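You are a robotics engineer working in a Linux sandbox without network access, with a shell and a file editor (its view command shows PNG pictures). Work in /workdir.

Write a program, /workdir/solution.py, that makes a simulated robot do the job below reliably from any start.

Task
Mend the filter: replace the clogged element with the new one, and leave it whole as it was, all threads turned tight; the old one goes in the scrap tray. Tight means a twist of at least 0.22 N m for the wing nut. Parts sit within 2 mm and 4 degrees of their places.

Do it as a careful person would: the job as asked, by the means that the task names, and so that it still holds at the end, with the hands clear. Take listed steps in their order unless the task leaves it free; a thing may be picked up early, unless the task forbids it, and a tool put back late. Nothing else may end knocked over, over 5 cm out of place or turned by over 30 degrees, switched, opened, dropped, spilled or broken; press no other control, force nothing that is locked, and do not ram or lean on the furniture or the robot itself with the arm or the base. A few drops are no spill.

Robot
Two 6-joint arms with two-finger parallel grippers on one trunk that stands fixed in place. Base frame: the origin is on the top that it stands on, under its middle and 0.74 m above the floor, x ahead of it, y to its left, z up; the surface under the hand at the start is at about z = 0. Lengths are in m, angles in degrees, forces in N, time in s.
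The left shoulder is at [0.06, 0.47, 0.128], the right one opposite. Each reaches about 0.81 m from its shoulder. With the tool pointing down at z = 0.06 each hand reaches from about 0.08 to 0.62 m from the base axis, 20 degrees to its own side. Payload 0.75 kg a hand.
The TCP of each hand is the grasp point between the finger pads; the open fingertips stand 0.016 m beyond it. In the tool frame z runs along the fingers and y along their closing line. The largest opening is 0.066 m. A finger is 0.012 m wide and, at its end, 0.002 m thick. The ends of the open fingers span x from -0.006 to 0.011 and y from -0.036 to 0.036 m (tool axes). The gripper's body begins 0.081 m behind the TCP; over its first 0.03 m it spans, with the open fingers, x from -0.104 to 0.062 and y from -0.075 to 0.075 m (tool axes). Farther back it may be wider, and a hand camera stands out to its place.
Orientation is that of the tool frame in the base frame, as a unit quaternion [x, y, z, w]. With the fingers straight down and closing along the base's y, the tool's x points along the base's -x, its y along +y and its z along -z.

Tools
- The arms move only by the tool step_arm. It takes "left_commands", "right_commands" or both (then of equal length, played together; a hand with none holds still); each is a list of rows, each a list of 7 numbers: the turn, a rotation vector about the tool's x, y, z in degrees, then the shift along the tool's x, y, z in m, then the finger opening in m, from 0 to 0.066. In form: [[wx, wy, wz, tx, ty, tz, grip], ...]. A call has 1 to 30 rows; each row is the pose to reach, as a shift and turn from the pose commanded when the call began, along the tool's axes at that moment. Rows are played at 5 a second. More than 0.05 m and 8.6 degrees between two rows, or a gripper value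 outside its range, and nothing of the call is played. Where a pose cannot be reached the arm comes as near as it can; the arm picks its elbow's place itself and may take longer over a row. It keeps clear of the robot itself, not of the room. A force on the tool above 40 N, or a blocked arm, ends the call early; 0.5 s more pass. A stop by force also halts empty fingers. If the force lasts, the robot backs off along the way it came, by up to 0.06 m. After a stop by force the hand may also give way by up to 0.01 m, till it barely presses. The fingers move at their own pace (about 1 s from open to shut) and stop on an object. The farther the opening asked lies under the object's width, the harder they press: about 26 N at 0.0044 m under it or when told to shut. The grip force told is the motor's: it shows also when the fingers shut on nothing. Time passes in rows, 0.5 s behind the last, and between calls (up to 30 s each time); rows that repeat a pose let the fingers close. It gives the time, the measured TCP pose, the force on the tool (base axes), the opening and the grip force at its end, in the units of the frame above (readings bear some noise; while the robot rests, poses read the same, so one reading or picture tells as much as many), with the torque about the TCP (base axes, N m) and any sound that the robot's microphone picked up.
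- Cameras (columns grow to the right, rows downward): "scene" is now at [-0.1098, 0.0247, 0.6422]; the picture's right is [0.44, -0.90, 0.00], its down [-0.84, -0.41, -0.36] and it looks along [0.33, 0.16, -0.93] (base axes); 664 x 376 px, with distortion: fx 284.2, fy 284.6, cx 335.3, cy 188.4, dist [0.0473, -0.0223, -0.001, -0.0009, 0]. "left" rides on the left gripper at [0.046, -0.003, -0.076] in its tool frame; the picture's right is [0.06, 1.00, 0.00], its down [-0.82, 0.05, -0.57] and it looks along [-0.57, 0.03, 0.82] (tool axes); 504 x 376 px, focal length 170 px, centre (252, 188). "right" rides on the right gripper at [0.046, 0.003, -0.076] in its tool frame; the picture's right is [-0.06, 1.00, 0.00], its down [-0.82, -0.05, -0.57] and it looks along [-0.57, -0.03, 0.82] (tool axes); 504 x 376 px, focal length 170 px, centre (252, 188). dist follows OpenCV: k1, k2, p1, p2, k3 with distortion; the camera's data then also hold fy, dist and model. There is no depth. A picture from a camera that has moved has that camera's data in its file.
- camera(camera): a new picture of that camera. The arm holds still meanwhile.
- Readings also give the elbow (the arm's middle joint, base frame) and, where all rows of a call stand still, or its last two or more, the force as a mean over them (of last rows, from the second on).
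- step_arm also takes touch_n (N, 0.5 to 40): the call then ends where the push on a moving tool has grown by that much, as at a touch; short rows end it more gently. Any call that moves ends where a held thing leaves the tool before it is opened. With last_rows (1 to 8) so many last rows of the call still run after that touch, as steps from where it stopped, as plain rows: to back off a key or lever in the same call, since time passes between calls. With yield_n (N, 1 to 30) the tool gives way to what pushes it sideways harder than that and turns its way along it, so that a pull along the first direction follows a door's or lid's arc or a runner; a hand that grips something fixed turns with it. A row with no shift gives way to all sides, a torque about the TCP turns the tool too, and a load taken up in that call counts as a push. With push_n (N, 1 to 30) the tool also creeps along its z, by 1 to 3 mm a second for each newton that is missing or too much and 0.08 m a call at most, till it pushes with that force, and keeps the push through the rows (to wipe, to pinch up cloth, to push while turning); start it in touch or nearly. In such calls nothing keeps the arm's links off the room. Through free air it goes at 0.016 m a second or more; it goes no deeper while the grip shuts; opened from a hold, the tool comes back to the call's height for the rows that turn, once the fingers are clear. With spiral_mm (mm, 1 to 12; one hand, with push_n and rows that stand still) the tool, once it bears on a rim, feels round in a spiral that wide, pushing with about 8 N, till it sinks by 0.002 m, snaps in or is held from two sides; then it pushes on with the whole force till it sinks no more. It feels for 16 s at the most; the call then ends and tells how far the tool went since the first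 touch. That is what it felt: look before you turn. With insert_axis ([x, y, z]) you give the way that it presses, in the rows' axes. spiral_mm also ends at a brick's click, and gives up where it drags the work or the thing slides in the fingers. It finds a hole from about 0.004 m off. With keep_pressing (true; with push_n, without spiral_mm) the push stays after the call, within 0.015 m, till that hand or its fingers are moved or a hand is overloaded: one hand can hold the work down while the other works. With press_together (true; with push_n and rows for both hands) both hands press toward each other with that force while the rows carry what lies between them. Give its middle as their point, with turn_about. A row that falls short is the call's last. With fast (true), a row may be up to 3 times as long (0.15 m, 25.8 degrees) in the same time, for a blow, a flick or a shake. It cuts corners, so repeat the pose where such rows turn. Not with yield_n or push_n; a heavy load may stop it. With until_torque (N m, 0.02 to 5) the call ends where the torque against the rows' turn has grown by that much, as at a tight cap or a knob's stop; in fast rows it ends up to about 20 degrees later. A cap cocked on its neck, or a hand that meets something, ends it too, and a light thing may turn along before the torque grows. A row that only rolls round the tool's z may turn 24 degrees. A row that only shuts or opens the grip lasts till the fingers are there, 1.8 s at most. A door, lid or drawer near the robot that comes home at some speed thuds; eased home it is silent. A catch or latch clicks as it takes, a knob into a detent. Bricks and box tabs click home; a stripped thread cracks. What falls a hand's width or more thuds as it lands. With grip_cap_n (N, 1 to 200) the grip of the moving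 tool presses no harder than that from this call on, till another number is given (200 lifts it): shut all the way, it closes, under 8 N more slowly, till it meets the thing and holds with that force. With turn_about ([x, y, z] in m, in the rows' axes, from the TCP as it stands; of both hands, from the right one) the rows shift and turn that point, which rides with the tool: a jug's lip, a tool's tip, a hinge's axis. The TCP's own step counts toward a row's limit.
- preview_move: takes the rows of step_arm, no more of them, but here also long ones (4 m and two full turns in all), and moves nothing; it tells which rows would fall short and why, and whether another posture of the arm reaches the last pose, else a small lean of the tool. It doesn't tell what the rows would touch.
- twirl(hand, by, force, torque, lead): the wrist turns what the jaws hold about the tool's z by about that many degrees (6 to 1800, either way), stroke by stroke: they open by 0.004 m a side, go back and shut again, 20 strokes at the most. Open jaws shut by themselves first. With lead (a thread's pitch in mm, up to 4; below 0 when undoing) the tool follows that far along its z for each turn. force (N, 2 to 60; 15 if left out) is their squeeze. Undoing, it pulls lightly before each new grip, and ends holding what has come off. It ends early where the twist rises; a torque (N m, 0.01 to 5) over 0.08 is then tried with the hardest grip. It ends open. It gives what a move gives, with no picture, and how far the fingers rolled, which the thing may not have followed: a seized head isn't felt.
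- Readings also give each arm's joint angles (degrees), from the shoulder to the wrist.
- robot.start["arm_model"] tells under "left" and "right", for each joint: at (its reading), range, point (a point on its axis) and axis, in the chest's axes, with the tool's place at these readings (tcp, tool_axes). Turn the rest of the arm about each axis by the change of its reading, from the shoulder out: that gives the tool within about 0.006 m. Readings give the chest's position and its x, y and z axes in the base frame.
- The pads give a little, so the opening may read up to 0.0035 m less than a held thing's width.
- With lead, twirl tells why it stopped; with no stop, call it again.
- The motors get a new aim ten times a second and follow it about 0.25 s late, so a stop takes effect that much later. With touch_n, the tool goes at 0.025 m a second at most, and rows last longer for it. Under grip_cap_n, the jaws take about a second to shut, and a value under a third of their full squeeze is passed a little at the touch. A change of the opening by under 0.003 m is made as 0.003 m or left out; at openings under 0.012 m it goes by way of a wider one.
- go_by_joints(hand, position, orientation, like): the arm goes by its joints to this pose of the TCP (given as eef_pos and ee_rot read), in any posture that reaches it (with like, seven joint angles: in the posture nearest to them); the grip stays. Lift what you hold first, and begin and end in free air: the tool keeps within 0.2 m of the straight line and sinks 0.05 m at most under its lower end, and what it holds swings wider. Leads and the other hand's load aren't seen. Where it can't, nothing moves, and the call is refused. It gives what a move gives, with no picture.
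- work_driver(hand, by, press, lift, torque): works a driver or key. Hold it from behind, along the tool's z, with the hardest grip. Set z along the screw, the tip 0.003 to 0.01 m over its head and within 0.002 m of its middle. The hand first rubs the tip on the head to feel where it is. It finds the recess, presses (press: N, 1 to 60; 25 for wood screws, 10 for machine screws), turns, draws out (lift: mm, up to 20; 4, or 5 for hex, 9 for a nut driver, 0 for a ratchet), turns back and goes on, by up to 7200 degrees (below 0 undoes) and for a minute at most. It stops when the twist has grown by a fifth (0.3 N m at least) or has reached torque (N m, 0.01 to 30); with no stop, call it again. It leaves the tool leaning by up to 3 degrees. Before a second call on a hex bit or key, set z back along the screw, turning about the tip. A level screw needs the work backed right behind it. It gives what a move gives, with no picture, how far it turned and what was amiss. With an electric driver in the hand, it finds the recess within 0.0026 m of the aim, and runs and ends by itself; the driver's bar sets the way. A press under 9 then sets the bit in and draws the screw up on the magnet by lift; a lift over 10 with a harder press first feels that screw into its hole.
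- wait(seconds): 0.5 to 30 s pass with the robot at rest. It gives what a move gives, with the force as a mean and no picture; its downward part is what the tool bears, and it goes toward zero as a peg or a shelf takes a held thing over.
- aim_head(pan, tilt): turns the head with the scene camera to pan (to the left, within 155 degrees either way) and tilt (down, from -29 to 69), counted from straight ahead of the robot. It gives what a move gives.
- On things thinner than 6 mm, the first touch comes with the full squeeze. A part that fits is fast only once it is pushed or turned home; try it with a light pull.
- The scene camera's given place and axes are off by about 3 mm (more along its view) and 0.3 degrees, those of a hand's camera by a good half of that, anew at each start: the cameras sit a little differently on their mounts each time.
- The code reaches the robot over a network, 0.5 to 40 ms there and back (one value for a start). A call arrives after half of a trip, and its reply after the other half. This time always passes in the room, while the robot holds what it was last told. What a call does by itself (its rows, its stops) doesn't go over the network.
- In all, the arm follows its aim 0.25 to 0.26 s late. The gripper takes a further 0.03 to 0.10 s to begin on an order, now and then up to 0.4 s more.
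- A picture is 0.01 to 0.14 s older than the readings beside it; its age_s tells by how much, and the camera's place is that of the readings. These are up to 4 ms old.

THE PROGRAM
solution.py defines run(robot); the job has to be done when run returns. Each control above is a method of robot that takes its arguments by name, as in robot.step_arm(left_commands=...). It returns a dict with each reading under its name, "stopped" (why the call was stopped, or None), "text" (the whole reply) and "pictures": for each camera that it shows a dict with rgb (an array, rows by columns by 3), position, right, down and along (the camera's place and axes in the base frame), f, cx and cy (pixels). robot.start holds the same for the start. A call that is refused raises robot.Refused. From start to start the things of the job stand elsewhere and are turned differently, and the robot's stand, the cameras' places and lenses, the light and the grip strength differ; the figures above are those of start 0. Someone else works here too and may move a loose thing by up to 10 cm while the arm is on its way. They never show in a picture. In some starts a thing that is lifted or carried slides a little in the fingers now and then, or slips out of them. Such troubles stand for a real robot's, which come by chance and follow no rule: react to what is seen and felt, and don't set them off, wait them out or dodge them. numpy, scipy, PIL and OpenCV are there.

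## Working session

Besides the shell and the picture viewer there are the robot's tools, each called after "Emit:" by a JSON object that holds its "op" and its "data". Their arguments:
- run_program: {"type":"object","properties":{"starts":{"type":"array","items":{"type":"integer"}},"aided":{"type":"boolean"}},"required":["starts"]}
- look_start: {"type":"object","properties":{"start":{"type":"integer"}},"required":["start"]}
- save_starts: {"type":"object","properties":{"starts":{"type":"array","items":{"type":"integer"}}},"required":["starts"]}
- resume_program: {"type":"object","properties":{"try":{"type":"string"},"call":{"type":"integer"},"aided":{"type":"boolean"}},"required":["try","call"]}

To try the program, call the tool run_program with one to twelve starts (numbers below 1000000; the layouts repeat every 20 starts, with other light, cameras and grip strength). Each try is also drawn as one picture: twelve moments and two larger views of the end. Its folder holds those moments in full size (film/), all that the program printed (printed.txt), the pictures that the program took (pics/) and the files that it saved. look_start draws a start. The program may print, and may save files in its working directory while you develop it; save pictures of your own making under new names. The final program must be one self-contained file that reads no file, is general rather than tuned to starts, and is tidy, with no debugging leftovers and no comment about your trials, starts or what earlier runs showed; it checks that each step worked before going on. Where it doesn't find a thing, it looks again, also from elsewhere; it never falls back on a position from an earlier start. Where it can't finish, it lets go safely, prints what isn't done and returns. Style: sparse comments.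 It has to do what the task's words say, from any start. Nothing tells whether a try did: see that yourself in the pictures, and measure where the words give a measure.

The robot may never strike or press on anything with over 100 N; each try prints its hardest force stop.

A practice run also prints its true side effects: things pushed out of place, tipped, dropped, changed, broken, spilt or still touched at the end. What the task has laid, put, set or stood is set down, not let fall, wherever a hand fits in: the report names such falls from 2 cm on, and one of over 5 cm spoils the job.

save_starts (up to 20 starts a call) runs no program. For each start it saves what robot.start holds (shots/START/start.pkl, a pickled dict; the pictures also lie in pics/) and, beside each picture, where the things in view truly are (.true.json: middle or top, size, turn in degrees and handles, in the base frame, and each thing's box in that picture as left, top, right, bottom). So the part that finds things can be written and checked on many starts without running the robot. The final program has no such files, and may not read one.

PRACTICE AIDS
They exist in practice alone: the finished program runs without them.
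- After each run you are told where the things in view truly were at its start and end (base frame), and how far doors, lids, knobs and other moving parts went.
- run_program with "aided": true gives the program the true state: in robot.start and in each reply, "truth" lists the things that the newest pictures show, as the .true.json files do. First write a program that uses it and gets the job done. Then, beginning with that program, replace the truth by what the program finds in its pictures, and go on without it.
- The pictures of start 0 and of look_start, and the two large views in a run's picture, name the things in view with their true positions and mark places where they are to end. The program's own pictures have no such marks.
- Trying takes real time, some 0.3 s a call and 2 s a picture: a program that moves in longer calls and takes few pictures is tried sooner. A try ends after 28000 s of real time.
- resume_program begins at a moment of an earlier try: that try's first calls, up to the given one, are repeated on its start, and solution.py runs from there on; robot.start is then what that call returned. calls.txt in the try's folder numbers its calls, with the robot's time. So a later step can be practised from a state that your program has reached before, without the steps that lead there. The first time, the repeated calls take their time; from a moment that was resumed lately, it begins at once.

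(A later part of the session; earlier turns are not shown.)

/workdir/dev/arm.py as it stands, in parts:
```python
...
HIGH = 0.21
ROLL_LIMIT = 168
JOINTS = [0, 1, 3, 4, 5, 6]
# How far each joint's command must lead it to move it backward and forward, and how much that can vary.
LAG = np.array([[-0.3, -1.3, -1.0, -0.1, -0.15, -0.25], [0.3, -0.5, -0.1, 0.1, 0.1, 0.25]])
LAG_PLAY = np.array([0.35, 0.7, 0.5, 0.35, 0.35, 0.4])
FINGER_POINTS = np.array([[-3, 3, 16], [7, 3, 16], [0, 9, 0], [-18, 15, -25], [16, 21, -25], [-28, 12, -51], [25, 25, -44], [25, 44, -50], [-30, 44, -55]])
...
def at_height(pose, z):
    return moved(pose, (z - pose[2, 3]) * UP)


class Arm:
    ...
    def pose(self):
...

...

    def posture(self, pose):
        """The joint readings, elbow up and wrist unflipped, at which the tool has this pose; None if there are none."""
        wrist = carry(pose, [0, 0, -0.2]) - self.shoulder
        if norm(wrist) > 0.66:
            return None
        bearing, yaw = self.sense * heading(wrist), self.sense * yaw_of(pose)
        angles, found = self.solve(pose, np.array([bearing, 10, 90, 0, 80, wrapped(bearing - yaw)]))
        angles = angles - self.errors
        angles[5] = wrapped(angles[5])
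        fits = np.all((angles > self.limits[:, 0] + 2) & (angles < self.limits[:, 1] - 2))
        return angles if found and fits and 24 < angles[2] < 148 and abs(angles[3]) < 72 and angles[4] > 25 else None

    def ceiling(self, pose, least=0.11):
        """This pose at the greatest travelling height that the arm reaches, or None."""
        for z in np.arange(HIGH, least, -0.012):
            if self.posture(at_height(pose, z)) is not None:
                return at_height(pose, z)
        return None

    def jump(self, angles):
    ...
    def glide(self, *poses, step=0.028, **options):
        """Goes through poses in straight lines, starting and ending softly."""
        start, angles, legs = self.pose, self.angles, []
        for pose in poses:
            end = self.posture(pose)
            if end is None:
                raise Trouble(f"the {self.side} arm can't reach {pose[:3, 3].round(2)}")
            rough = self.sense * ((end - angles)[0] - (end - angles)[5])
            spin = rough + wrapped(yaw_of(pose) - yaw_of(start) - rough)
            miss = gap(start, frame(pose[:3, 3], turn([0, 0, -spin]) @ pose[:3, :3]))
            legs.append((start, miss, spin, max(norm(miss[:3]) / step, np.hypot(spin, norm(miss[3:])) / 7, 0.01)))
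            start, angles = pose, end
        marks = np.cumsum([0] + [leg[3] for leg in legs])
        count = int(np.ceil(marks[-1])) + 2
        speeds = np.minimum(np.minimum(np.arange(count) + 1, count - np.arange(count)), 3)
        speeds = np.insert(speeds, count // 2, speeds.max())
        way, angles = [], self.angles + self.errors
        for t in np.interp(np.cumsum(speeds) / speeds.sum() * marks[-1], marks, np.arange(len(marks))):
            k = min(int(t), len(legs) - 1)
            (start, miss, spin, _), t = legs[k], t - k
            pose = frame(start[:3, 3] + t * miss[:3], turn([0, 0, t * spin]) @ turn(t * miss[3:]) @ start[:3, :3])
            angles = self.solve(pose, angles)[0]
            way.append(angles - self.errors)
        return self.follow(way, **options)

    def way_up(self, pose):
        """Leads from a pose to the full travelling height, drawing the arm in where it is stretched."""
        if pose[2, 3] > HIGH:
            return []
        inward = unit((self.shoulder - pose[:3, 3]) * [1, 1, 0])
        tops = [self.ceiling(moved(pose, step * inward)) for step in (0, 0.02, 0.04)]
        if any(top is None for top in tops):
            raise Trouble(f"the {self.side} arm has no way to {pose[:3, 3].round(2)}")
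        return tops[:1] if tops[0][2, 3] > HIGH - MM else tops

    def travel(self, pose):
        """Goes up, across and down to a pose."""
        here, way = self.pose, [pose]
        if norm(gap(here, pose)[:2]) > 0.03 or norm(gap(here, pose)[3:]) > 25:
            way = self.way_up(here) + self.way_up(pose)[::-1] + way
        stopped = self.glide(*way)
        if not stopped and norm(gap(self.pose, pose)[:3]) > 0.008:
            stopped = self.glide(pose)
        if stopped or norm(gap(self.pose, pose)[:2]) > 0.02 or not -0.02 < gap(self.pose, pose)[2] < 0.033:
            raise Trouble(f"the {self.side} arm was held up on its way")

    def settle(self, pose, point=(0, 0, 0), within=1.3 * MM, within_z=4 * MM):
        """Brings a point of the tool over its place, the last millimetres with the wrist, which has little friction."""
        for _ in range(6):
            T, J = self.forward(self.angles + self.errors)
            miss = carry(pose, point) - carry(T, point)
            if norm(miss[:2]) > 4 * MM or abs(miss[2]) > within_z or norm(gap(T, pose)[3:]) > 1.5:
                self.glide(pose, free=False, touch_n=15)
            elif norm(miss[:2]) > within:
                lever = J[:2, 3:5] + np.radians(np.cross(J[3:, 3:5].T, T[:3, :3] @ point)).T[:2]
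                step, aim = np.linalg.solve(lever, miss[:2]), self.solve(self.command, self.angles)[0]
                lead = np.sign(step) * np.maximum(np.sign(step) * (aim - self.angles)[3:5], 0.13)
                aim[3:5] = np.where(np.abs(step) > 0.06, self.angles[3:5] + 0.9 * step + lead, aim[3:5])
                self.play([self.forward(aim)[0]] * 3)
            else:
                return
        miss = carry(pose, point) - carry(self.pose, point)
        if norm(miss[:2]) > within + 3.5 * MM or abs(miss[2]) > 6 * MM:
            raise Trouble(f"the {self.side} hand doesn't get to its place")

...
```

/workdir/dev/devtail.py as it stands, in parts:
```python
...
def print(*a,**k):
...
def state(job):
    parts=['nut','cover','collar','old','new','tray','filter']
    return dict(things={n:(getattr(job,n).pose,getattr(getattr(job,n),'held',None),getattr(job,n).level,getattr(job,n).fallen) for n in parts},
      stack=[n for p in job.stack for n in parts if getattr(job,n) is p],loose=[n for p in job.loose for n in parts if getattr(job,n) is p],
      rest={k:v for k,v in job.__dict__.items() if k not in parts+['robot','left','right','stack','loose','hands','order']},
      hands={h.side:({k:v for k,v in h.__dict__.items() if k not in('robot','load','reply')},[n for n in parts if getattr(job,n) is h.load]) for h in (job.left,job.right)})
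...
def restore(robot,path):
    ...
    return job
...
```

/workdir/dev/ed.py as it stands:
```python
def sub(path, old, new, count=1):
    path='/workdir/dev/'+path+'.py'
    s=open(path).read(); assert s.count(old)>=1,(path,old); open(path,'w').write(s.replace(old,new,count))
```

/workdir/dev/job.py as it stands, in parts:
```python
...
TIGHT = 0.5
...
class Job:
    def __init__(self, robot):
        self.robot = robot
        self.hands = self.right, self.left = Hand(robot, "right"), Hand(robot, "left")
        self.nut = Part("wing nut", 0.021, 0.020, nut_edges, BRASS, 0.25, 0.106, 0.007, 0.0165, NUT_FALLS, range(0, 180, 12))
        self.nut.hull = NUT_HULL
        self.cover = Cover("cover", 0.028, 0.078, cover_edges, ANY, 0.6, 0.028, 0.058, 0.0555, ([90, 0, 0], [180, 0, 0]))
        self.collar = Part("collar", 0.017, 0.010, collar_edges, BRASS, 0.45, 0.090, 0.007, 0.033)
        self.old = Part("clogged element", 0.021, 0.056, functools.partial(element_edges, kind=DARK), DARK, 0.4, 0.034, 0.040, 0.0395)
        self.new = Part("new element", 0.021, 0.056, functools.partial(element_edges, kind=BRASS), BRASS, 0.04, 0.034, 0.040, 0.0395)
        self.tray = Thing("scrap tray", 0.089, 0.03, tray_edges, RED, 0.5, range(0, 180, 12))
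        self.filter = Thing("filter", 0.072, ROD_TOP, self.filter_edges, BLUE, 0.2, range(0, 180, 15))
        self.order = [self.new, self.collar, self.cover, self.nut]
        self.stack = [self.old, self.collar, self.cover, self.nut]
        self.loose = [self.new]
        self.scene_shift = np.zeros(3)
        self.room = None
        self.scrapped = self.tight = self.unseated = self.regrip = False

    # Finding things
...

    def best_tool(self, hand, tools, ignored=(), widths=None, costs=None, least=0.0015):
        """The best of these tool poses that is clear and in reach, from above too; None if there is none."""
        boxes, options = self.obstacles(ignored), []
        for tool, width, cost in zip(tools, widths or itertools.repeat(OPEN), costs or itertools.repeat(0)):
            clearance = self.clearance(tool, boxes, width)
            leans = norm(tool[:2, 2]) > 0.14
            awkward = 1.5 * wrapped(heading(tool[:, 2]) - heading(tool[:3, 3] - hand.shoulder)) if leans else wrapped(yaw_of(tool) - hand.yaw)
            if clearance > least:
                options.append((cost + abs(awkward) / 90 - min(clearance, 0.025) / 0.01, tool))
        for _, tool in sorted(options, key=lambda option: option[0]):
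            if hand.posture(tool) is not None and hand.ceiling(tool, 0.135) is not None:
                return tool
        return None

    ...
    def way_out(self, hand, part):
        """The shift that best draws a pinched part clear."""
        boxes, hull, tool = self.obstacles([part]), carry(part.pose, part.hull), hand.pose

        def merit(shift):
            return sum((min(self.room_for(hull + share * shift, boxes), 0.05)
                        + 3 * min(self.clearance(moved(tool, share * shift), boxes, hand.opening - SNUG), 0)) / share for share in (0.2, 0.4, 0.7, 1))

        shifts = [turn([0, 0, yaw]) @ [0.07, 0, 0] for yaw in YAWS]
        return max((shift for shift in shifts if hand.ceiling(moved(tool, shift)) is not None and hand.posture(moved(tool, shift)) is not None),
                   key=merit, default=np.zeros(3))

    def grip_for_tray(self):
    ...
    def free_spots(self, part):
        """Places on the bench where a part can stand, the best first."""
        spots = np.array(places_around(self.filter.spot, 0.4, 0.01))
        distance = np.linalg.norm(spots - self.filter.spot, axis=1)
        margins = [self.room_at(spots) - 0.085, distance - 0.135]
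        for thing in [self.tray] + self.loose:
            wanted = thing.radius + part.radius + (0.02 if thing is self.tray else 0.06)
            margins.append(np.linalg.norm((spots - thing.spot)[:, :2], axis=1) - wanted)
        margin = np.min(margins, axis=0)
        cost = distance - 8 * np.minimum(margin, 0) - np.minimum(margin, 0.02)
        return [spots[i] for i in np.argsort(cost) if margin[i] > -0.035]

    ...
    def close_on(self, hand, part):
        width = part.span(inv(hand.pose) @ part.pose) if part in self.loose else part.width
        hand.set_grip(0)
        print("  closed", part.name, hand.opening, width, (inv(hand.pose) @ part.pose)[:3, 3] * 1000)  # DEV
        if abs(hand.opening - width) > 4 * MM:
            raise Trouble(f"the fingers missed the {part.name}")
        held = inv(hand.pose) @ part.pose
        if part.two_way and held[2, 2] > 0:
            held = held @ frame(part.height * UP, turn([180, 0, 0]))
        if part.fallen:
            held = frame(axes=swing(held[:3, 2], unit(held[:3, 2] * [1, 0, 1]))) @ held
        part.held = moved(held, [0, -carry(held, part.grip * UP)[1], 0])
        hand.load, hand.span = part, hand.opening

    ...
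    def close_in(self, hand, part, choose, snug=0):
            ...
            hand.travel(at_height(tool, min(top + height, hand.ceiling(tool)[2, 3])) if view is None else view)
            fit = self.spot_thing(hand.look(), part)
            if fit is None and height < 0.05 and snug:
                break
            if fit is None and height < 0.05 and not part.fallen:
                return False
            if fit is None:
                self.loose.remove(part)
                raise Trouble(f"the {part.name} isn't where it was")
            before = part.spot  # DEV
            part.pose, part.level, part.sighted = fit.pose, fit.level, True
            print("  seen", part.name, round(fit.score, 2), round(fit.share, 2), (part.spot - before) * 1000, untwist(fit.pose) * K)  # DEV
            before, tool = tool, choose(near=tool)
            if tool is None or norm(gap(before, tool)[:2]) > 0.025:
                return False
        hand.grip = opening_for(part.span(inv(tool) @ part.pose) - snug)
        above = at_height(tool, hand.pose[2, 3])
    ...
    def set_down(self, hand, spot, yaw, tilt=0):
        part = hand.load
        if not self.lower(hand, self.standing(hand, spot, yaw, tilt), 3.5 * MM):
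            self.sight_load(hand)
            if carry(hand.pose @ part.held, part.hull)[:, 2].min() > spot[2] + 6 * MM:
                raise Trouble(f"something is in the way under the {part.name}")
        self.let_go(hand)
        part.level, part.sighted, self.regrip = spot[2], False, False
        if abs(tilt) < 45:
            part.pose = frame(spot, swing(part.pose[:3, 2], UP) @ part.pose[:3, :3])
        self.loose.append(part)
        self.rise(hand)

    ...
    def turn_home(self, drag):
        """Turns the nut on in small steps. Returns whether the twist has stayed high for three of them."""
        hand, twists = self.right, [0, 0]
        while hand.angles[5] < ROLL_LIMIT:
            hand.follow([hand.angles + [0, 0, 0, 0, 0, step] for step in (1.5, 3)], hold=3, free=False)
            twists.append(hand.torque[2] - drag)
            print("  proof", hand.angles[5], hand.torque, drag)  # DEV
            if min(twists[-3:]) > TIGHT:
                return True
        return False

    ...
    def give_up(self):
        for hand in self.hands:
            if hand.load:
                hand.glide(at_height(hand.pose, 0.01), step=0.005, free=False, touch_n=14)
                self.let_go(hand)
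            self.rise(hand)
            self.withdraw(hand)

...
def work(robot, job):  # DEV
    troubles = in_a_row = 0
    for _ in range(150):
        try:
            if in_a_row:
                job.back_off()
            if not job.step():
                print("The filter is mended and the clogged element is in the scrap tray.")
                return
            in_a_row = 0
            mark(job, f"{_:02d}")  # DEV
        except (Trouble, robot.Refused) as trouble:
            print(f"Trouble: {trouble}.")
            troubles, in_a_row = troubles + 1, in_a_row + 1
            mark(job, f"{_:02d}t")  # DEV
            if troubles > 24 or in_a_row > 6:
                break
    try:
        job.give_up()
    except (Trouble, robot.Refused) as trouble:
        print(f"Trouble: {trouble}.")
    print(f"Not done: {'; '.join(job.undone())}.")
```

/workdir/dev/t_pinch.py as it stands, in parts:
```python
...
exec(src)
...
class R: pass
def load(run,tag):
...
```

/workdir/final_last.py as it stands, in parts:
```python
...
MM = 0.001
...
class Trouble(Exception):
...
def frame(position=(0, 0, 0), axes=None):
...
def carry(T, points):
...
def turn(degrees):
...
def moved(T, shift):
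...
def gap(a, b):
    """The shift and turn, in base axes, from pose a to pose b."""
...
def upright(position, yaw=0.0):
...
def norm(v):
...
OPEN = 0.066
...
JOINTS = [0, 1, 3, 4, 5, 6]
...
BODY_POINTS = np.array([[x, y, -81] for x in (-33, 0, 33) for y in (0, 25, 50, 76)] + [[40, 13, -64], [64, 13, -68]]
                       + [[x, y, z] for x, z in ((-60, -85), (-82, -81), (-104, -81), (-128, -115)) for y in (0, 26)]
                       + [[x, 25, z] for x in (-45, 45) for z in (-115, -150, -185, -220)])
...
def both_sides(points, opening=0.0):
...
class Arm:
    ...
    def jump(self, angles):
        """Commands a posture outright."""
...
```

View /workdir/v.png

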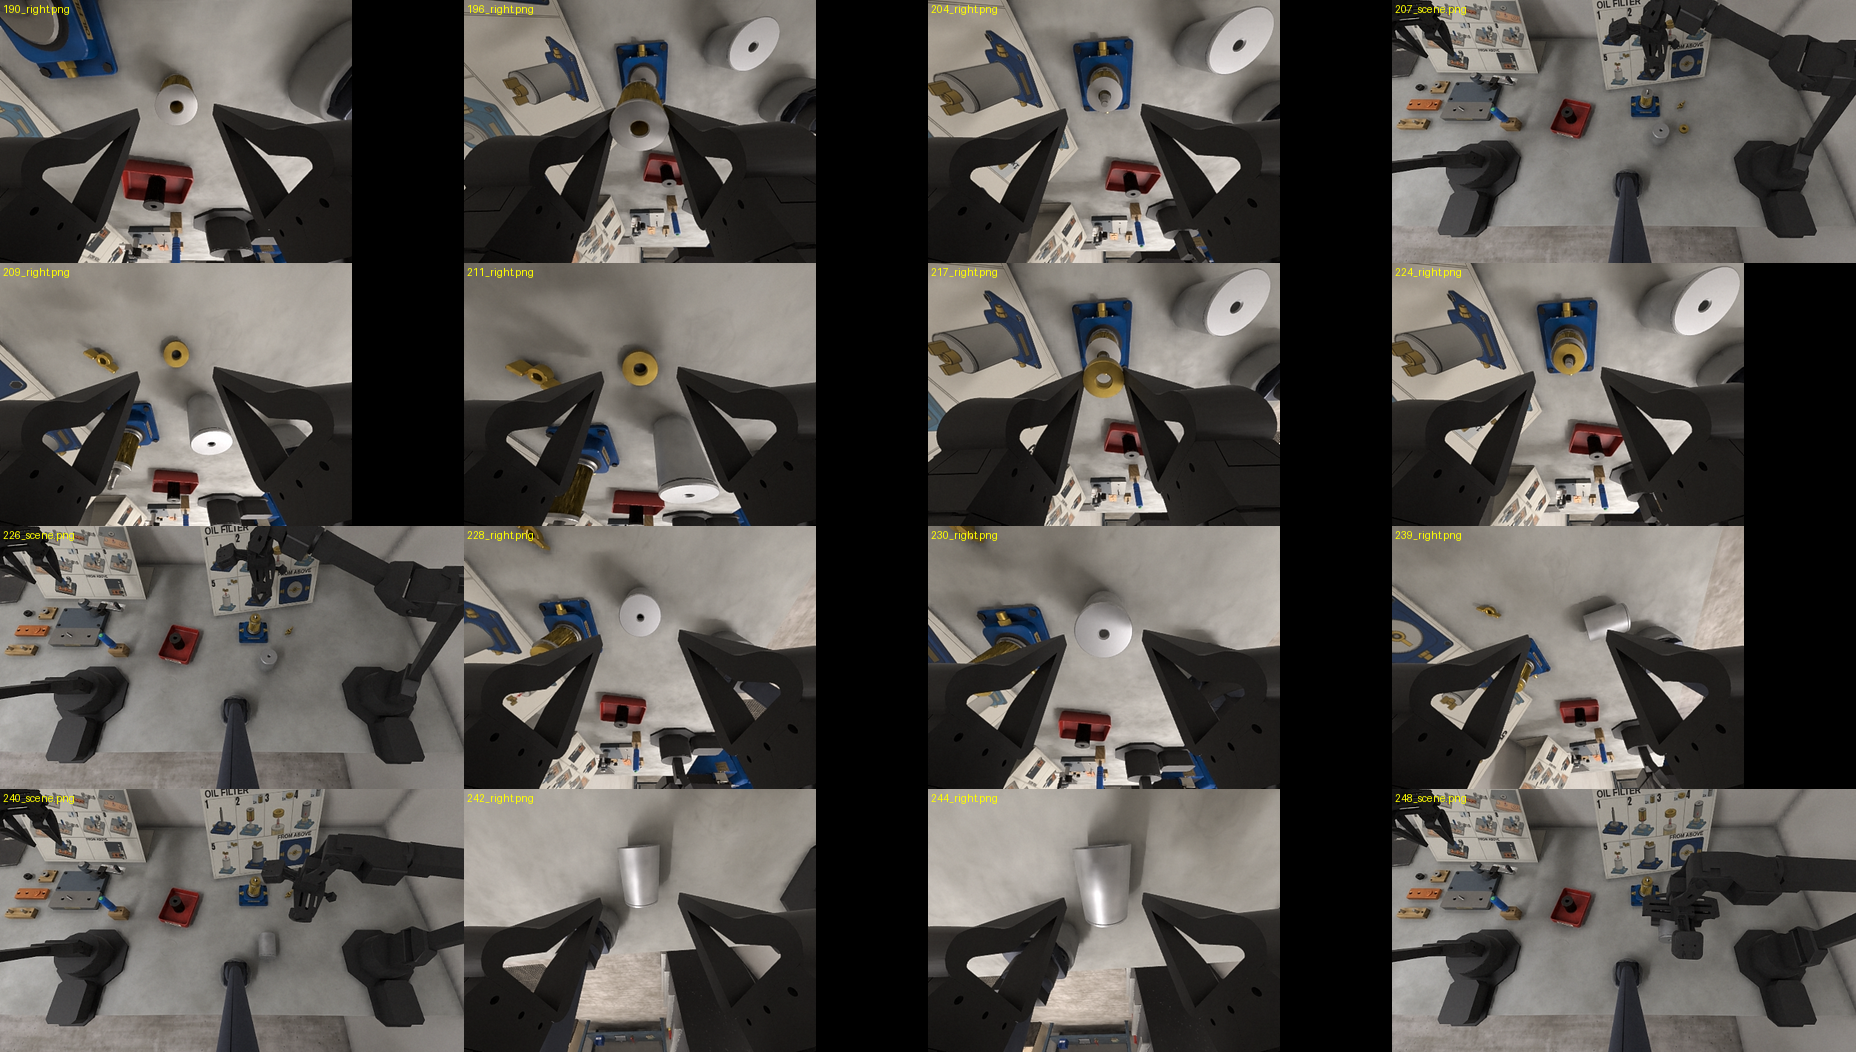

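```bash
cd /workdir && cat > dev/e23.py <<'EOF'
def main(robot):
    s=robot.start
    print(s.get('stopped')); print('\n'.join(l for l in s['text'].split('\n') if not l.startswith('left_')))
EOF
./mk e23; python3 - <<'EOF'
import pickle,numpy as np
s=pickle.load(open('/workdir/shots/0/start.pkl','rb')); print(s['arm_model']['right']['range'])
EOF
grep -n "class Trouble" -A4 dev/core.py
```

```text
[[-175.0, 175.0], [-104.0, 70.0], [0.0, 0.0], [2.0, 178.0], [-175.0, 175.0], [-105.0, 126.0], [-175.0, 175.0]]
16:class Trouble(Exception):
17-    pass
18-
19-
20-# Poses are 4 x 4 matrices; small motions are [x, y, z in m, rotation vector in degrees].
```

Emit:
{"op": "resume_program", "data": {"try": "062_start1313", "call": 216}}

```text
start 1313: the program ran to its end; ended at 386 s after 0 calls; force stops 0; side effects: filter cover is still touched; picture: runs/064_start1313/film.png
truly, at the start (base frame, m): new element middle [0.235, 0.067, 0.028], turned 117.0 degrees; filter cover middle [0.31, -0.07, 0.067], turned -90.0 degrees; wing nut middle [0.31, -0.07, 0.116], turned -90.0 degrees; scrap tray top [0.249, 0.207, 0.004], turned -104.0 degrees; scrap tray middle [0.249, 0.207, 0.015], turned -104.0 degrees; gauging probe middle [0.22, 0.42, 0.066], turned -90.0 degrees; filter leaflet middle [0.517, -0.103, 0.133], turned -81.0 degrees; probe slide middle [0.359, 0.482, 0.079], slid to 0.0 (shut 0.0, open 0.042); swing arm middle [0.373, 0.497, 0.08], turned to 80.0 degrees (shut 0.0, open 80.0)
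truly, at the end (base frame, m): new element middle [0.31, -0.071, 0.062], turned 85.0 degrees; element collar middle [0.31, -0.07, 0.095], turned -90.0 degrees; filter cover middle [0.168, -0.034, 0.199], turned 91.0 degrees; wing nut middle [0.312, -0.21, 0.01], turned 134.0 degrees; clogged element middle [0.251, 0.213, 0.032], turned -99.0 degrees; scrap tray top [0.249, 0.207, 0.004], turned -104.0 degrees; gauging probe middle [0.22, 0.42, 0.066], turned -90.0 degrees; probe slide middle [0.359, 0.482, 0.079], slid to 0.0 (shut 0.0, open 0.042); swing arm middle [0.373, 0.497, 0.08], turned to 80.0 degrees (shut 0.0, open 80.0); scrap tray middle [0.249, 0.207, 0.015], turned -104.0 degrees; probe leaflet middle [0.569, 0.59, 0.133], turned -90.0 degrees; filter leaflet middle [0.517, -0.103, 0.133], turned -81.0 degrees; copper test workpiece middle [0.31, 0.78, 0.008], turned -90.0 degrees
truly, parts that move: probe slide slides from 0 (shut) to 42 (open) mm: 0 at the start, 0 to 0 on the way, 0 at the end; swing arm turns from 0 (shut) to 80 (open) degrees: 80 at the start, 80 to 80 on the way, 80 at the end
```

Emit:
{"op": "resume_program", "data": {"try": "062_start1313", "call": 221}}

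```text
start 1313: the program ran to its end; ended at 393 s after 0 calls; force stops 0; side effects: filter cover is still touched; picture: runs/065_start1313/film.png
truly, at the start (base frame, m): new element middle [0.235, 0.067, 0.028], turned 117.0 degrees; filter cover middle [0.31, -0.07, 0.067], turned -90.0 degrees; wing nut middle [0.31, -0.07, 0.116], turned -90.0 degrees; scrap tray top [0.249, 0.207, 0.004], turned -104.0 degrees; scrap tray middle [0.249, 0.207, 0.015], turned -104.0 degrees; gauging probe middle [0.22, 0.42, 0.066], turned -90.0 degrees; filter leaflet middle [0.517, -0.103, 0.133], turned -81.0 degrees; probe slide middle [0.359, 0.482, 0.079], slid to 0.0 (shut 0.0, open 0.042); swing arm middle [0.373, 0.497, 0.08], turned to 80.0 degrees (shut 0.0, open 80.0)
truly, at the end (base frame, m): new element middle [0.31, -0.071, 0.062], turned 85.0 degrees; element collar middle [0.31, -0.07, 0.095], turned -90.0 degrees; filter cover middle [0.193, 0.011, 0.112], turned 67.0 degrees; wing nut middle [0.312, -0.21, 0.01], turned 134.0 degrees; clogged element middle [0.251, 0.213, 0.032], turned -99.0 degrees; scrap tray top [0.249, 0.207, 0.004], turned -104.0 degrees; gauging probe middle [0.22, 0.42, 0.066], turned -90.0 degrees; scrap tray middle [0.249, 0.207, 0.015], turned -104.0 degrees; probe slide middle [0.359, 0.482, 0.079], slid to 0.0 (shut 0.0, open 0.042); swing arm middle [0.373, 0.497, 0.08], turned to 80.0 degrees (shut 0.0, open 80.0); filter leaflet middle [0.517, -0.103, 0.133], turned -81.0 degrees; probe leaflet middle [0.569, 0.59, 0.133], turned -90.0 degrees; copper test workpiece middle [0.31, 0.78, 0.008], turned -90.0 degrees
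truly, parts that move: probe slide slides from 0 (shut) to 42 (open) mm: 0 at the start, 0 to 0 on the way, 0 at the end; swing arm turns from 0 (shut) to 80 (open) degrees: 80 at the start, 80 to 80 on the way, 80 at the end
```

Emit:
{"op": "resume_program", "data": {"try": "062_start1319", "call": 223}}

```text
start 1319: the program ran to its end; ended at 387 s after 0 calls; force stops 0; side effects: filter nut is still touched; filter nut does not stay where it was left; picture: runs/066_start1319/film.png
truly, at the start (base frame, m): new element middle [0.124, -0.135, 0.028], turned 96.0 degrees; filter cover middle [0.26, -0.17, 0.067], turned -90.0 degrees; wing nut middle [0.26, -0.17, 0.116], turned -90.0 degrees; scrap tray top [0.249, 0.108, 0.004], turned -82.0 degrees; swing arm middle [0.323, 0.397, 0.08], turned to 80.0 degrees (shut 0.0, open 80.0); probe leaflet middle [0.519, 0.49, 0.133], turned -90.0 degrees; probe slide middle [0.309, 0.382, 0.079], slid to 0.0 (shut 0.0, open 0.042); filter leaflet middle [0.482, -0.176, 0.133], turned -79.0 degrees; gauging probe middle [0.17, 0.32, 0.066], turned -90.0 degrees; copper test workpiece middle [0.26, 0.68, 0.008], turned -90.0 degrees
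truly, at the end (base frame, m): filter cover middle [0.26, -0.17, 0.067], turned -90.0 degrees; wing nut middle [0.298, -0.31, 0.036], turned -150.0 degrees; clogged element middle [0.249, 0.108, 0.032], turned -77.0 degrees; scrap tray top [0.249, 0.108, 0.004], turned -82.0 degrees; filter leaflet middle [0.482, -0.176, 0.133], turned -79.0 degrees; swing arm middle [0.323, 0.397, 0.08], turned to 80.0 degrees (shut 0.0, open 80.0); probe slide middle [0.309, 0.382, 0.079], slid to 0.0 (shut 0.0, open 0.042); gauging probe middle [0.17, 0.32, 0.066], turned -90.0 degrees; probe leaflet middle [0.519, 0.49, 0.133], turned -90.0 degrees; copper test workpiece middle [0.26, 0.68, 0.008], turned -90.0 degrees; scrap tray middle [0.249, 0.108, 0.015], turned -82.0 degrees
truly, parts that move: swing arm turns from 0 (shut) to 80 (open) degrees: 80 at the start, 80 to 80 on the way, 80 at the end; probe slide slides from 0 (shut) to 42 (open) mm: 0 at the start, 0 to 0 on the way, 0 at the end
```

```bash
cd /workdir && cp final_062.py solution.py; for d in runs/064* runs/065* runs/066*; do echo $d; cat $d/out.txt; done
```

```text
runs/064_start1313
[0] None
[0] clock: 385.8
right_eef_pos: [0.1608, -0.0336, 0.2117]
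right_ee_rot: [0.045, 0.858, -0.02, 0.512]
right_ft_force: [1.1, -8.3, -1.7]
right_ft_torque: [-0.1, 0.13, 0.05]
right_gripper_width: 0.0553
right_finger_force: 32.7
right_joint angles: [99.3, 22.2, 0.0, 82.5, -58.7, 95.4, 110.7]
right_elbow: [0.033, -0.3043, 0.383]
right joints allow a turn about the tool's z of: [60.0, -280.0]
chest position: [-0.0001, -0.0001, 0.128]
chest axes: [[1.0, 0.0, 0.0], [0.0, 1.0, 0.0], [0.0, 0.0, 1.0]]
head pan, tilt: [0.1, 65.1]
runs/065_start1313
[0] None
[0] clock: 393.0
right_eef_pos: [0.1835, 0.0156, 0.1233]
right_ee_rot: [0.22, 0.79, -0.139, 0.555]
right_ft_force: [0.4, 2.1, 1.8]
right_ft_torque: [-0.13, -0.09, -0.04]
right_gripper_width: 0.0553
right_finger_force: 32.7
right_joint angles: [93.9, 56.9, 0.0, 42.7, -61.4, 117.0, 114.1]
right_elbow: [0.041, -0.1873, 0.242]
right hand out of reach, approached as far as the arm can: row 6 (row 6: the arm would meet the robot's body; short by 0.018 m and 0.0 degrees)
right joints allow a turn about the tool's z of: [60.0, -210.0]
chest position: [-0.0001, -0.0001, 0.128]
chest axes: [[1.0, 0.0, 0.0], [0.0, 1.0, 0.0], [0.0, 0.0, 1.0]]
head pan, tilt: [0.1, 65.1]
runs/066_start1319
[0] None
[0] clock: 387.0
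right_eef_pos: [0.2984, -0.3088, 0.0449]
right_ee_rot: [-0.269, 0.954, 0.024, 0.132]
right_ft_force: [1.0, 0.3, 3.5]
right_ft_torque: [-0.09, 0.14, 0.02]
right_gripper_width: 0.0165
right_finger_force: 33.3
right_joint angles: [35.9, -9.6, 0.0, 140.5, -4.7, 34.1, 7.9]
right_elbow: [0.0669, -0.4652, 0.4341]
right joints allow a turn about the tool's z of: [160.0, -180.0]
chest position: [0.0, -0.0002, 0.1281]
chest axes: [[1.0, 0.0, 0.0], [0.0, 1.0, 0.0], [0.0, 0.0, 1.0]]
head pan, tilt: [0.0, 65.1]
```

```bash
cd /workdir/dev && cat > t_mast.py <<'EOF'
from t_pinch import *
import glob
job=load('063_start1313','15t'); R=job.right
print(R.pivots, R.shoulder, R.home_pose[:3,3])
def chain(h,angles):
    T, pivots = np.eye(4), []
    for Rm, pivot in zip(turn(h.axes * (angles - h.home_angles)[:, None]), h.pivots):
        pivots.append(carry(T, pivot)); T = T @ frame(pivot - Rm @ pivot, Rm)
    return np.array(pivots), T@h.home_pose
def dists(h,a):
    p,T=chain(h,a); t=np.linspace(0,1,21)[:,None]
    wrist=carry(T,[0,0,-0.2])
    fore=p[2]+(p[4]-p[2])*t; hand=p[4]+(T[:3,3]-p[4])*t
    body=carry(T,both_sides(BODY_POINTS))
    return [np.linalg.norm(x[...,:2],axis=-1).min() for x in (fore,hand,wrist,body)]
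for a in ([99.3,22.2,82.5,-58.7,95.4,110.7],[93.9,56.9,42.7,-61.4,117.0,114.1]):
    a=np.array(a); p,T=chain(R,a); print(p*1000,T[:3,3],np.array(dists(R,a))*1000)
rows=[]
for d in sorted(glob.glob('/workdir/runs/0[3-6]*/log.pkl')):
    L=pickle.load(open(d,'rb'))
    for i,(n,o) in enumerate(L):
        if n=='step_arm':
            side='right' if 'right_commands' in o['args'] else 'left'
            body='robot\'s body' in o['text']
            ds=dists(getattr(job,side),np.array(o[side+'_joint angles'])[JOINTS])
            if body or min(ds[:2])<0.115: rows.append((d.split('/')[3],i,side,body,np.array(ds)*1000))
seen=set()
for r in sorted(rows,key=lambda r:min(r[4][:2])):
    if r[3] or r[0] not in seen: print(*r)
    seen.add(r[0])
EOF
python3 t_mast.py
```

```text
[[ 0.06 -0.47  0.08]
 [ 0.06 -0.47  0.13]
 [ 0.1  -0.47  0.43]
 [ 0.3  -0.47  0.46]
 [ 0.4  -0.47  0.47]
 [ 0.4  -0.47  0.36]] [ 0.06 -0.47  0.13] [ 0.4  -0.47  0.27]
[[  59.9  -470.1    80.  ]
 [  59.9  -470.1   128.  ]
 [  32.66 -303.82  383.24]
 [   1.4  -112.86  332.56]
 [ -14.21  -17.44  307.2 ]
 [  77.44  -26.05  257.28]] [ 0.16 -0.03  0.21] [22.5  19.07 22.74 10.45]
[[  59.9  -470.1    80.  ]
 [  59.9  -470.1   128.  ]
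 [  40.58 -186.93  241.93]
 [  27.18    9.86  208.65]
 [  20.49  108.19  191.98]
 [ 105.88   59.54  155.83]] [0.18 0.02 0.12] [ 27.95 104.16 110.11  69.99]
```

```bash
cd /workdir && for f in core arm job; do cp dev/$f.py dev/${f}_v8.py; done; ./py - <<'EOF'
from ed import sub
sub('core','''class Trouble(Exception):
    pass
''','''class Trouble(Exception):
    pass


class Stuck(Trouble):
    """A hand has failed at this pose, so the next attempt takes another."""

    def __init__(self, why, hand, pose):
        super().__init__(why)
        self.hand, self.pose = hand, pose
''')
sub('arm','''JOINTS = [0, 1, 3, 4, 5, 6]
''','''JOINTS = [0, 1, 3, 4, 5, 6]
# Least and greatest elbow angle, greatest forearm roll, least wrist pitch and least distance from the trunk's axis.
EASY, UTMOST = (24, 148, 72, 25, 0.1), (18, 156, 80, 14, 0.07)
''')
sub('arm','''    def posture(self, pose):
''','''    def posture(self, pose, bounds=UTMOST):
''')
sub('arm','''        if norm(wrist) > 0.66:
            return None
''','''        straight, folded, rolled, pitched, apart = bounds
        if norm(wrist) > 0.66 or np.linalg.norm(self.shoulder[:2] + np.linspace(0, wrist[:2], 20), axis=1).min() < apart:
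            return None
''')
sub('arm','''24 < angles[2] < 148 and abs(angles[3]) < 72 and angles[4] > 25 else None''','''straight < angles[2] < folded and abs(angles[3]) < rolled and angles[4] > pitched else None''')
sub('arm','''    def ceiling(self, pose, least=0.11):
        """This pose at the greatest travelling height that the arm reaches, or None."""
        for z in np.arange(HIGH, least, -0.012):
            if self.posture(at_height(pose, z)) is not None:
                return at_height(pose, z)
        return None
''','''    def ceiling(self, pose, least=0.11, choices=(EASY, UTMOST)):
        """This pose at the greatest travelling height that the arm reaches, or None."""
        for bounds, z in itertools.product(choices, np.arange(HIGH, least, -0.012)):
            if self.posture(at_height(pose, z), bounds) is not None:
                return at_height(pose, z)
        return None

    def reaches(self, pose):
        """Whether the arm gets to a pose from above, with room left for corrections."""
        return self.posture(pose, EASY) is not None and self.ceiling(pose, 0.135, [EASY]) is not None
''')
sub('arm','''raise Trouble(f"the {self.side} arm can't reach {pose[:3, 3].round(2)}")''','''raise Stuck(f"the {self.side} arm can't reach {pose[:3, 3].round(2)}", self, pose)''')
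sub('arm','''        if any(top is None for top in tops):
            raise Trouble(f"the {self.side} arm has no way to {pose[:3, 3].round(2)}")
        return tops[:1] if tops[0][2, 3] > HIGH - MM else tops
''','''        if tops[0] is None:
            raise Stuck(f"the {self.side} arm has no way to {pose[:3, 3].round(2)}", self, pose)
        return tops[:1] if tops[0][2, 3] > HIGH - MM else [top for top in tops if top is not None]
''')
sub('arm','''raise Trouble(f"the {self.side} arm was held up on its way")''','''raise Stuck(f"the {self.side} arm was held up on its way", self, pose)''')
sub('arm','''raise Trouble(f"the {self.side} hand doesn't get to its place")''','''raise Stuck(f"the {self.side} hand doesn't get to its place", self, pose)''')
sub('job','''        self.room = None
''','''        self.room = None
        self.failures = []
''')
sub('job','''    def best_tool(self, hand, tools,''','''    def has_failed(self, hand, tool):
        misses = [gap(failure.pose, tool) for failure in self.failures if failure.hand is hand]
        return any(norm(miss[:2]) < 0.04 and norm(miss[3:]) < 25 for miss in misses)

    def best_tool(self, hand, tools,''')
sub('job','''            if hand.posture(tool) is not None and hand.ceiling(tool, 0.135) is not None:
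''','''            if not self.has_failed(hand, tool) and hand.reaches(tool):
''')
sub('job','''        return max((shift for shift in shifts if hand.ceiling(moved(tool, shift)) is not None and hand.posture(moved(tool, shift)) is not None),
                   key=merit, default=np.zeros(3))
''','''        return max((shift for shift in shifts if hand.reaches(moved(tool, shift))), key=merit, default=np.zeros(3))
''')
sub('job','''        margin = np.min(margins, axis=0)
''','''        margins += [np.linalg.norm((spots - failure.pose[:3, 3])[:, :2], axis=1) - 0.06 for failure in self.failures]
        margin = np.min(margins, axis=0)
''')
sub('job','''raise Trouble(f"the fingers missed the {part.name}")''','''raise Stuck(f"the fingers missed the {part.name}", hand, hand.pose)''')
sub('job','''raise Trouble(f"the {part.name} isn't where it was")''','''raise Stuck(f"the {part.name} isn't where it was", hand, tool)''')
sub('job','''raise Trouble(f"something is in the way under the {part.name}")''','''raise Stuck(f"something is in the way under the {part.name}", hand, hand.pose)''')
sub('job','''                hand.glide(at_height(hand.pose, 0.01), step=0.005, free=False, touch_n=14)
''','''                below = (at_height(hand.pose, z) for z in np.arange(0.01, hand.pose[2, 3], 0.01))
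                hand.glide(next((pose for pose in below if hand.posture(pose) is not None), hand.pose), step=0.005, free=False, touch_n=14)
''')
sub('job','''            troubles, in_a_row = troubles + 1, in_a_row + 1
''','''            troubles, in_a_row = troubles + 1, in_a_row + 1
            job.failures = [*job.failures, trouble] if isinstance(trouble, Stuck) else []
''')
sub('job','''            if min(twists[-3:]) > TIGHT:
''','''            if min(twists[-3:]) > TIGHT:
''')
EOF
sed -i "s/rest={k:v for k,v in job.__dict__.items() if k not in parts+\['robot',/rest={k:v for k,v in job.__dict__.items() if k not in parts+['failures','robot',/" dev/devtail.py; grep -n "failures" dev/devtail.py | cut -c1-80; grep -n "posture(\|ceiling(" dev/arm.py dev/job.py | cut -c1-170; ls runs/063_start1313/state* runs/063_start1319/state* | xargs -n1 basename | tr '\n' ' '
```

```text
27:      rest={k:v for k,v in job.__dict__.items() if k not in parts+['failures'
dev/arm.py:102:    def posture(self, pose, bounds=UTMOST):
dev/arm.py:115:    def ceiling(self, pose, least=0.11, choices=(EASY, UTMOST)):
dev/arm.py:118:            if self.posture(at_height(pose, z), bounds) is not None:
dev/arm.py:124:        return self.posture(pose, EASY) is not None and self.ceiling(pose, 0.135, [EASY]) is not None
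dev/arm.py:170:            end = self.posture(pose)
dev/arm.py:196:        tops = [self.ceiling(moved(pose, step * inward)) for step in (0, 0.02, 0.04)]
dev/job.py:424:        top = hand.ceiling(hand.pose)
dev/job.py:454:            hand.travel(at_height(tool, min(top + height, hand.ceiling(tool)[2, 3])) if view is None else view)
dev/job.py:716:            hand.jump(hand.posture(hand.rest))
dev/job.py:791:                hand.glide(next((pose for pose in below if hand.posture(pose) is not None), hand.pose), step=0.005, free=False, touch_n=14)
state_00.pkl state_01.pkl state_02.pkl state_03.pkl state_04.pkl state_05.pkl state_06.pkl state_07.pkl state_08.pkl state_09.pkl state_10.pkl state_11.pkl state_12.pkl state_13.pkl state_14.pkl state_15t.pkl state_16.pkl state_17t.pkl state_18.pkl state_19.pkl state_20.pkl state_21.pkl state_22.pkl state_23.pkl state_00.pkl state_01.pkl state_02.pkl state_03.pkl state_04.pkl state_05.pkl state_06.pkl state_07.pkl state_08.pkl state_09.pkl state_10.pkl state_11.pkl state_12.pkl state_13.pkl state_14.pkl state_15.pkl state_16.pkl state_17.pkl 
```

```bash
cd /workdir && cat > dev/e24.py <<'EOF'
def main(robot):
    if robot.start['clock']<345 and abs(robot.start['right_eef_pos'][0]-0.18)<0.06 and robot.start['right_gripper_width']>0.06 and WHICH==1313:
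        job=restore(robot,'/workdir/runs/063_start1313/state_15t.pkl')
        job.nut.pose=upright([0.312,-0.21,0],134); job.cover.pose=upright([*job.right.pose[:2,3],0.02],0)
    else:
        job=restore(robot,'/workdir/runs/063_start1319/state_14.pkl')
        job.loose.remove(job.nut); job.nut.pose=upright([*job.right.pose[:2,3],0.02],0)
    R=job.right; R.grip=OPEN; R.jump(R.angles+R.lag.mean(0))
    print([p.name for p in job.stack],[p.name for p in job.loose],R.pose[:3,3])
    work(robot,job)
WHICH=1313
EOF
./mk e24; sed -n 196,212p runs/062_start1319/calls.txt | tr '\n' ';'
```

```text
196 328.3 s step_arm;197 328.3 s camera;198 330.3 s step_arm;199 330.3 s camera;200 334.0 s step_arm;201 334.0 s camera;202 336.0 s step_arm;203 336.0 s camera;204 338.7 s step_arm;205 339.8 s step_arm;206 341.9 s step_arm;207 342.6 s go_by_joints;208 343.7 s step_arm;209 345.8 s step_arm;210 346.6 s step_arm;211 348.7 s step_arm;212 348.7 s camera;
```

Emit:
{"op": "resume_program", "data": {"try": "062_start1313", "call": 204}}

```text
start 1313: the program ran to its end; ended at 2208 s after 462 calls; force stops 2, the hardest at 51 N; side effects: filter collar is still touched; picture: runs/067_start1313/film.png
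truly, at the start (base frame, m): new element middle [0.235, 0.067, 0.028], turned 117.0 degrees; filter cover middle [0.31, -0.07, 0.067], turned -90.0 degrees; wing nut middle [0.31, -0.07, 0.116], turned -90.0 degrees; scrap tray top [0.249, 0.207, 0.004], turned -104.0 degrees; scrap tray middle [0.249, 0.207, 0.015], turned -104.0 degrees; gauging probe middle [0.22, 0.42, 0.066], turned -90.0 degrees; filter leaflet middle [0.517, -0.103, 0.133], turned -81.0 degrees; probe slide middle [0.359, 0.482, 0.079], slid to 0.0 (shut 0.0, open 0.042); swing arm middle [0.373, 0.497, 0.08], turned to 80.0 degrees (shut 0.0, open 80.0)
truly, at the end (base frame, m): new element middle [0.31, -0.071, 0.062], turned 119.0 degrees; element collar middle [0.31, -0.071, 0.095], turned -52.0 degrees; filter cover middle [0.085, -0.123, 0.028], turned -115.0 degrees; wing nut middle [0.259, -0.17, 0.01], turned 62.0 degrees; clogged element middle [0.251, 0.213, 0.032], turned -99.0 degrees; scrap tray top [0.249, 0.207, 0.004], turned -104.0 degrees; filter leaflet middle [0.517, -0.103, 0.133], turned -81.0 degrees; gauging probe middle [0.22, 0.42, 0.066], turned -90.0 degrees; probe slide middle [0.359, 0.482, 0.079], slid to 0.0 (shut 0.0, open 0.042); swing arm middle [0.373, 0.497, 0.08], turned to 80.0 degrees (shut 0.0, open 80.0); scrap tray middle [0.249, 0.207, 0.015], turned -104.0 degrees; probe leaflet middle [0.569, 0.59, 0.133], turned -90.0 degrees; copper test workpiece middle [0.31, 0.78, 0.008], turned -90.0 degrees
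truly, parts that move: probe slide slides from 0 (shut) to 42 (open) mm: 0 at the start, 0 to 0 on the way, 0 at the end; swing arm turns from 0 (shut) to 80 (open) degrees: 80 at the start, 80 to 80 on the way, 80 at the end
```

```bash
cd /workdir && sed -i 's/^WHICH=1313/WHICH=1319/' dev/e24.py && ./mk e24
```

```text
(no output)
```

Emit:
{"op": "resume_program", "data": {"try": "062_start1319", "call": 210}}

```text
start 1319: the program ran to its end; ended at 569 s after 118 calls; force stops 0; side effects: none; picture: runs/068_start1319/film.png
truly, at the start (base frame, m): new element middle [0.124, -0.135, 0.028], turned 96.0 degrees; filter cover middle [0.26, -0.17, 0.067], turned -90.0 degrees; wing nut middle [0.26, -0.17, 0.116], turned -90.0 degrees; scrap tray top [0.249, 0.108, 0.004], turned -82.0 degrees; swing arm middle [0.323, 0.397, 0.08], turned to 80.0 degrees (shut 0.0, open 80.0); probe leaflet middle [0.519, 0.49, 0.133], turned -90.0 degrees; probe slide middle [0.309, 0.382, 0.079], slid to 0.0 (shut 0.0, open 0.042); filter leaflet middle [0.482, -0.176, 0.133], turned -79.0 degrees; gauging probe middle [0.17, 0.32, 0.066], turned -90.0 degrees; copper test workpiece middle [0.26, 0.68, 0.008], turned -90.0 degrees
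truly, at the end (base frame, m): filter cover middle [0.26, -0.17, 0.067], turned -90.0 degrees; wing nut middle [0.26, -0.17, 0.116], turned 108.0 degrees; clogged element middle [0.249, 0.108, 0.032], turned -77.0 degrees; scrap tray top [0.249, 0.108, 0.004], turned -82.0 degrees; swing arm middle [0.323, 0.397, 0.08], turned to 80.0 degrees (shut 0.0, open 80.0); probe slide middle [0.309, 0.382, 0.079], slid to 0.0 (shut 0.0, open 0.042); gauging probe middle [0.17, 0.32, 0.066], turned -90.0 degrees; probe leaflet middle [0.519, 0.49, 0.133], turned -90.0 degrees; copper test workpiece middle [0.26, 0.68, 0.008], turned -90.0 degrees; filter leaflet middle [0.482, -0.176, 0.133], turned -79.0 degrees
truly, parts that move: swing arm turns from 0 (shut) to 80 (open) degrees: 80 at the start, 80 to 80 on the way, 80 at the end; probe slide slides from 0 (shut) to 42 (open) mm: 0 at the start, 0 to 0 on the way, 0 at the end
```

```bash
cd /workdir && cp final_062.py solution.py; for d in 067_start1313 068_start1319; do echo "=== $d"; head -1 runs/$d/out.txt; W=170 ./o $d "Trouble|seen|search|park|draw|stop|sound|Trace|Error|mended|Not done" | grep -v "as much as\|survey" | tail -42; done
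```

```text
=== 067_start1313
[1] ['new element', 'collar', 'cover'] ['clogged element'] [ 0.18 -0.11  0.21]
[301] search wing nut [(0.607, 0.714, (0.0), ([303.3 , -99.85, 13.03, 126.24, -0.24, 0.14])), (0.394, 0.349, (0.106), ([ 267.28, -175.29, 125.8 , 31.75, -83.68, 31.31]))]
[303] search wing nut [(0.472, 0.610, (0.025), ([ 319.68, -122.5 , 44.71, -5.47, -88.82, -7.28])), (0.271, 0.484, (0.106), ([ 286.54, -184.74, 119.22, 28.04, 151.17, 74.4
[305] search wing nut [(0.534, 0.487, (0.0), ([321. , -56.82, -0.16, -0.92, -0.43, 52.31])), None]
[308] seen wing nut 0.52 0.47 [-3.03 -0.42 0. ] [ 300.21 -108.08 19.33 43.29 173.97 -2.16]
[310] seen wing nut 0.49 0.56 [10.28 -5.76 0. ] [ 300.62 -112.9 20.11 124.19 -6.98 122.87]
[314] draw wing nut 0.016 [ 0. 70. 0.] [ 314.08 -115.1 29.33 -126.88 127.57 0.05]
[320] search wing nut [(0.519, 0.763, (0.0), ([303.58, -99.43, 13.01, 125.97, -1.32, -0.01])), (0.348, 0.353, (0.106), ([ 251.98, -169.2 , 126.03, 62.64, -71.89, 62.97]))
[322] search wing nut [(0.475, 0.588, (0.0), ([272.94, -16.93, 20.21, -88.55, -54.34, -88.7 ])), (0.272, 0.484, (0.106), ([ 286.94, -167.29, 114.45, 88.7 , 17.4 , -12.63]
[324] search wing nut [(0.500, 0.448, (0.0), ([373.9 , -70.09, 13.35, 126.11, 15.73, 8.25])), None]
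[326] search wing nut [(0.516, 0.668, (0.0), ([368.94, -68.98, 8.31, 88.73, 9.57, 11.28])), None]
[328] search wing nut [(0.576, 0.489, (0.0), ([ 299.1 , -110.18, 19.13, -39.2 , -175.36, 0.48])), (0.346, 0.358, (0.106), ([ 251.36, -173.52, 126.38, -106.25, -36.75, -10
[331] seen wing nut 0.49 0.43 [ 9.04 -2.25 0. ] [ 318.07 -112. 19.53 3.4 -90.14 0.83]
[333] seen wing nut 0.45 0.44 [ 9.4 -0.07 0. ] [ 327.25 -114.66 20.25 -10.27 -90.12 -9.02]
[336] draw wing nut 0.02 [ 0. 70. 0.] [ 316.1 -112.61 31.6 -127.24 127.2 0.06]
[342] search wing nut [(0.610, 0.703, (0.0), ([ 303.54, -100.24, 13.14, 126.56, 2.44, 0.62])), (0.392, 0.352, (0.106), ([ 254.61, -168.89, 126.04, 64.97, -72.2 , 66.27]))
[344] search wing nut [(0.571, 0.541, (0.0), ([304.98, 13.26, 8.32, 76.88, -55.55, -55.62])), (0.268, 0.532, (0.106), ([ 288.97, -166.13, 114.43, 88.36, 17.81, -11.96]))]
[347] seen wing nut 0.53 0.49 [-3.61 -0.29 0. ] [ 299.92 -108.48 19.13 43.68 173.15 -0.24]
[349] seen wing nut 0.5 0.47 [1.01 7.78 0. ] [ 300.56 -108.69 13.21 6.4 159.71 78.72]
[365] Trouble: the right hand doesn't get to its place.
[371] seen wing nut 0.46 0.48 [ 9.7 -10.83 0. ] [ 320.81 -112.61 19.99 -6.7 -91.13 -2.39]
[373] seen wing nut 0.44 0.35 [-4.64 -1.13 0. ] [ 316.2 -111.96 20.25 3.11 -90.44 3.96]
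[389] Trouble: the right hand doesn't get to its place.
[395] seen wing nut 0.59 0.49 [6.64 0.6 0. ] [ 303.56 -115.77 19.68 -113.27 -19.23 -116.11]
[397] seen wing nut 0.43 0.4 [ 9.26 -3.29 0. ] [ 312.13 -115.56 20.27 126.25 2.92 127.08]
[409] Trouble: the right hand doesn't get to its place.
[416] seen wing nut 0.48 0.43 [ 5.04 32.36 0. ] [327.11 -83.4 -0.21 0.12 2.74 165.8 ]
[420] seen wing nut 0.45 0.3 [ 6.89 -12.59 0. ] [327.65 -87.99 19.38 96.54 -43.62 97.28]
[421] stop: row 5 : the force on the tool passed its limit at 50 N (the readings are from after the stop); the commanded pose is now the measured one
[422] Trouble: the right arm was held up on its way.
[428] seen wing nut 0.51 0.49 [-21.61 72.95 0. ] [302.62 -21. 19.52 116.71 -6.35 123.69]
[432] seen wing nut 0.46 0.57 [-6.03 0.86 0. ] [309.88 -12.47 20.27 55.26 -78.47 53.31]
[434] seen wing nut 0.36 0.41 [9.4 3.17 0. ] [325.46 -16.06 20.34 12.89 -92.02 11.14]
[442] Trouble: the right hand doesn't get to its place.
[449] seen wing nut 0.5 0.41 [-5.14 -6.58 0. ] [320.25 -22.35 20.06 12.83 -90.68 13.79]
[451] Trouble: the right arm was held up on its way.
[452] Trouble: row 1 steps farther than a row can; nothing moved.
[453] Trouble: row 1 steps farther than a row can; nothing moved.
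[454] Trouble: row 1 steps farther than a row can; nothing moved.
[455] Trouble: row 1 steps farther than a row can; nothing moved.
[456] Trouble: row 1 steps farther than a row can; nothing moved.
[456] Trouble: row 1 steps farther than a row can; nothing moved.
[456] Not done: the wing nut isn't fitted; the wing nut isn't tight.
=== 068_start1319
[1] ['new element', 'collar', 'cover'] ['clogged element'] [ 0.2  -0.03  0.21]
[3] search wing nut [(0.746, 0.926, (0.0), ([232.03, -85.06, 0.09, -1.04, -4.03, 120.15])), None]
[6] seen wing nut 0.76 0.94 [0.84 0.52 0. ] [232.65 -85. -0.37 -1.33 -0.48 120.18]
[8] seen wing nut 0.77 0.96 [ 0.26 -0.53 0. ] [232.67 -85.47 -1.48 0.37 -0.05 120.16]
[12] park wing nut [ 0.3 -0.31 0. ] 30.031 0.0 15.754
[22] seen wing nut 0.77 0.93 [1.16 0.43 0. ] [ 305.44 -307.51 -0.42 0.05 -0.02 31.17]
[24] seen wing nut 0.75 0.88 [-0.24 -0.12 0. ] [ 305.2 -307.63 -0.56 0.02 0.01 30.37]
[97] stop: row 23 : the torque grew by the amount asked; the commanded pose is now the measured one
[106] stop: row 5 : the torque grew by the amount asked; the commanded pose is now the measured one
[118] The filter is mended and the clogged element is in the scrap tray.
```

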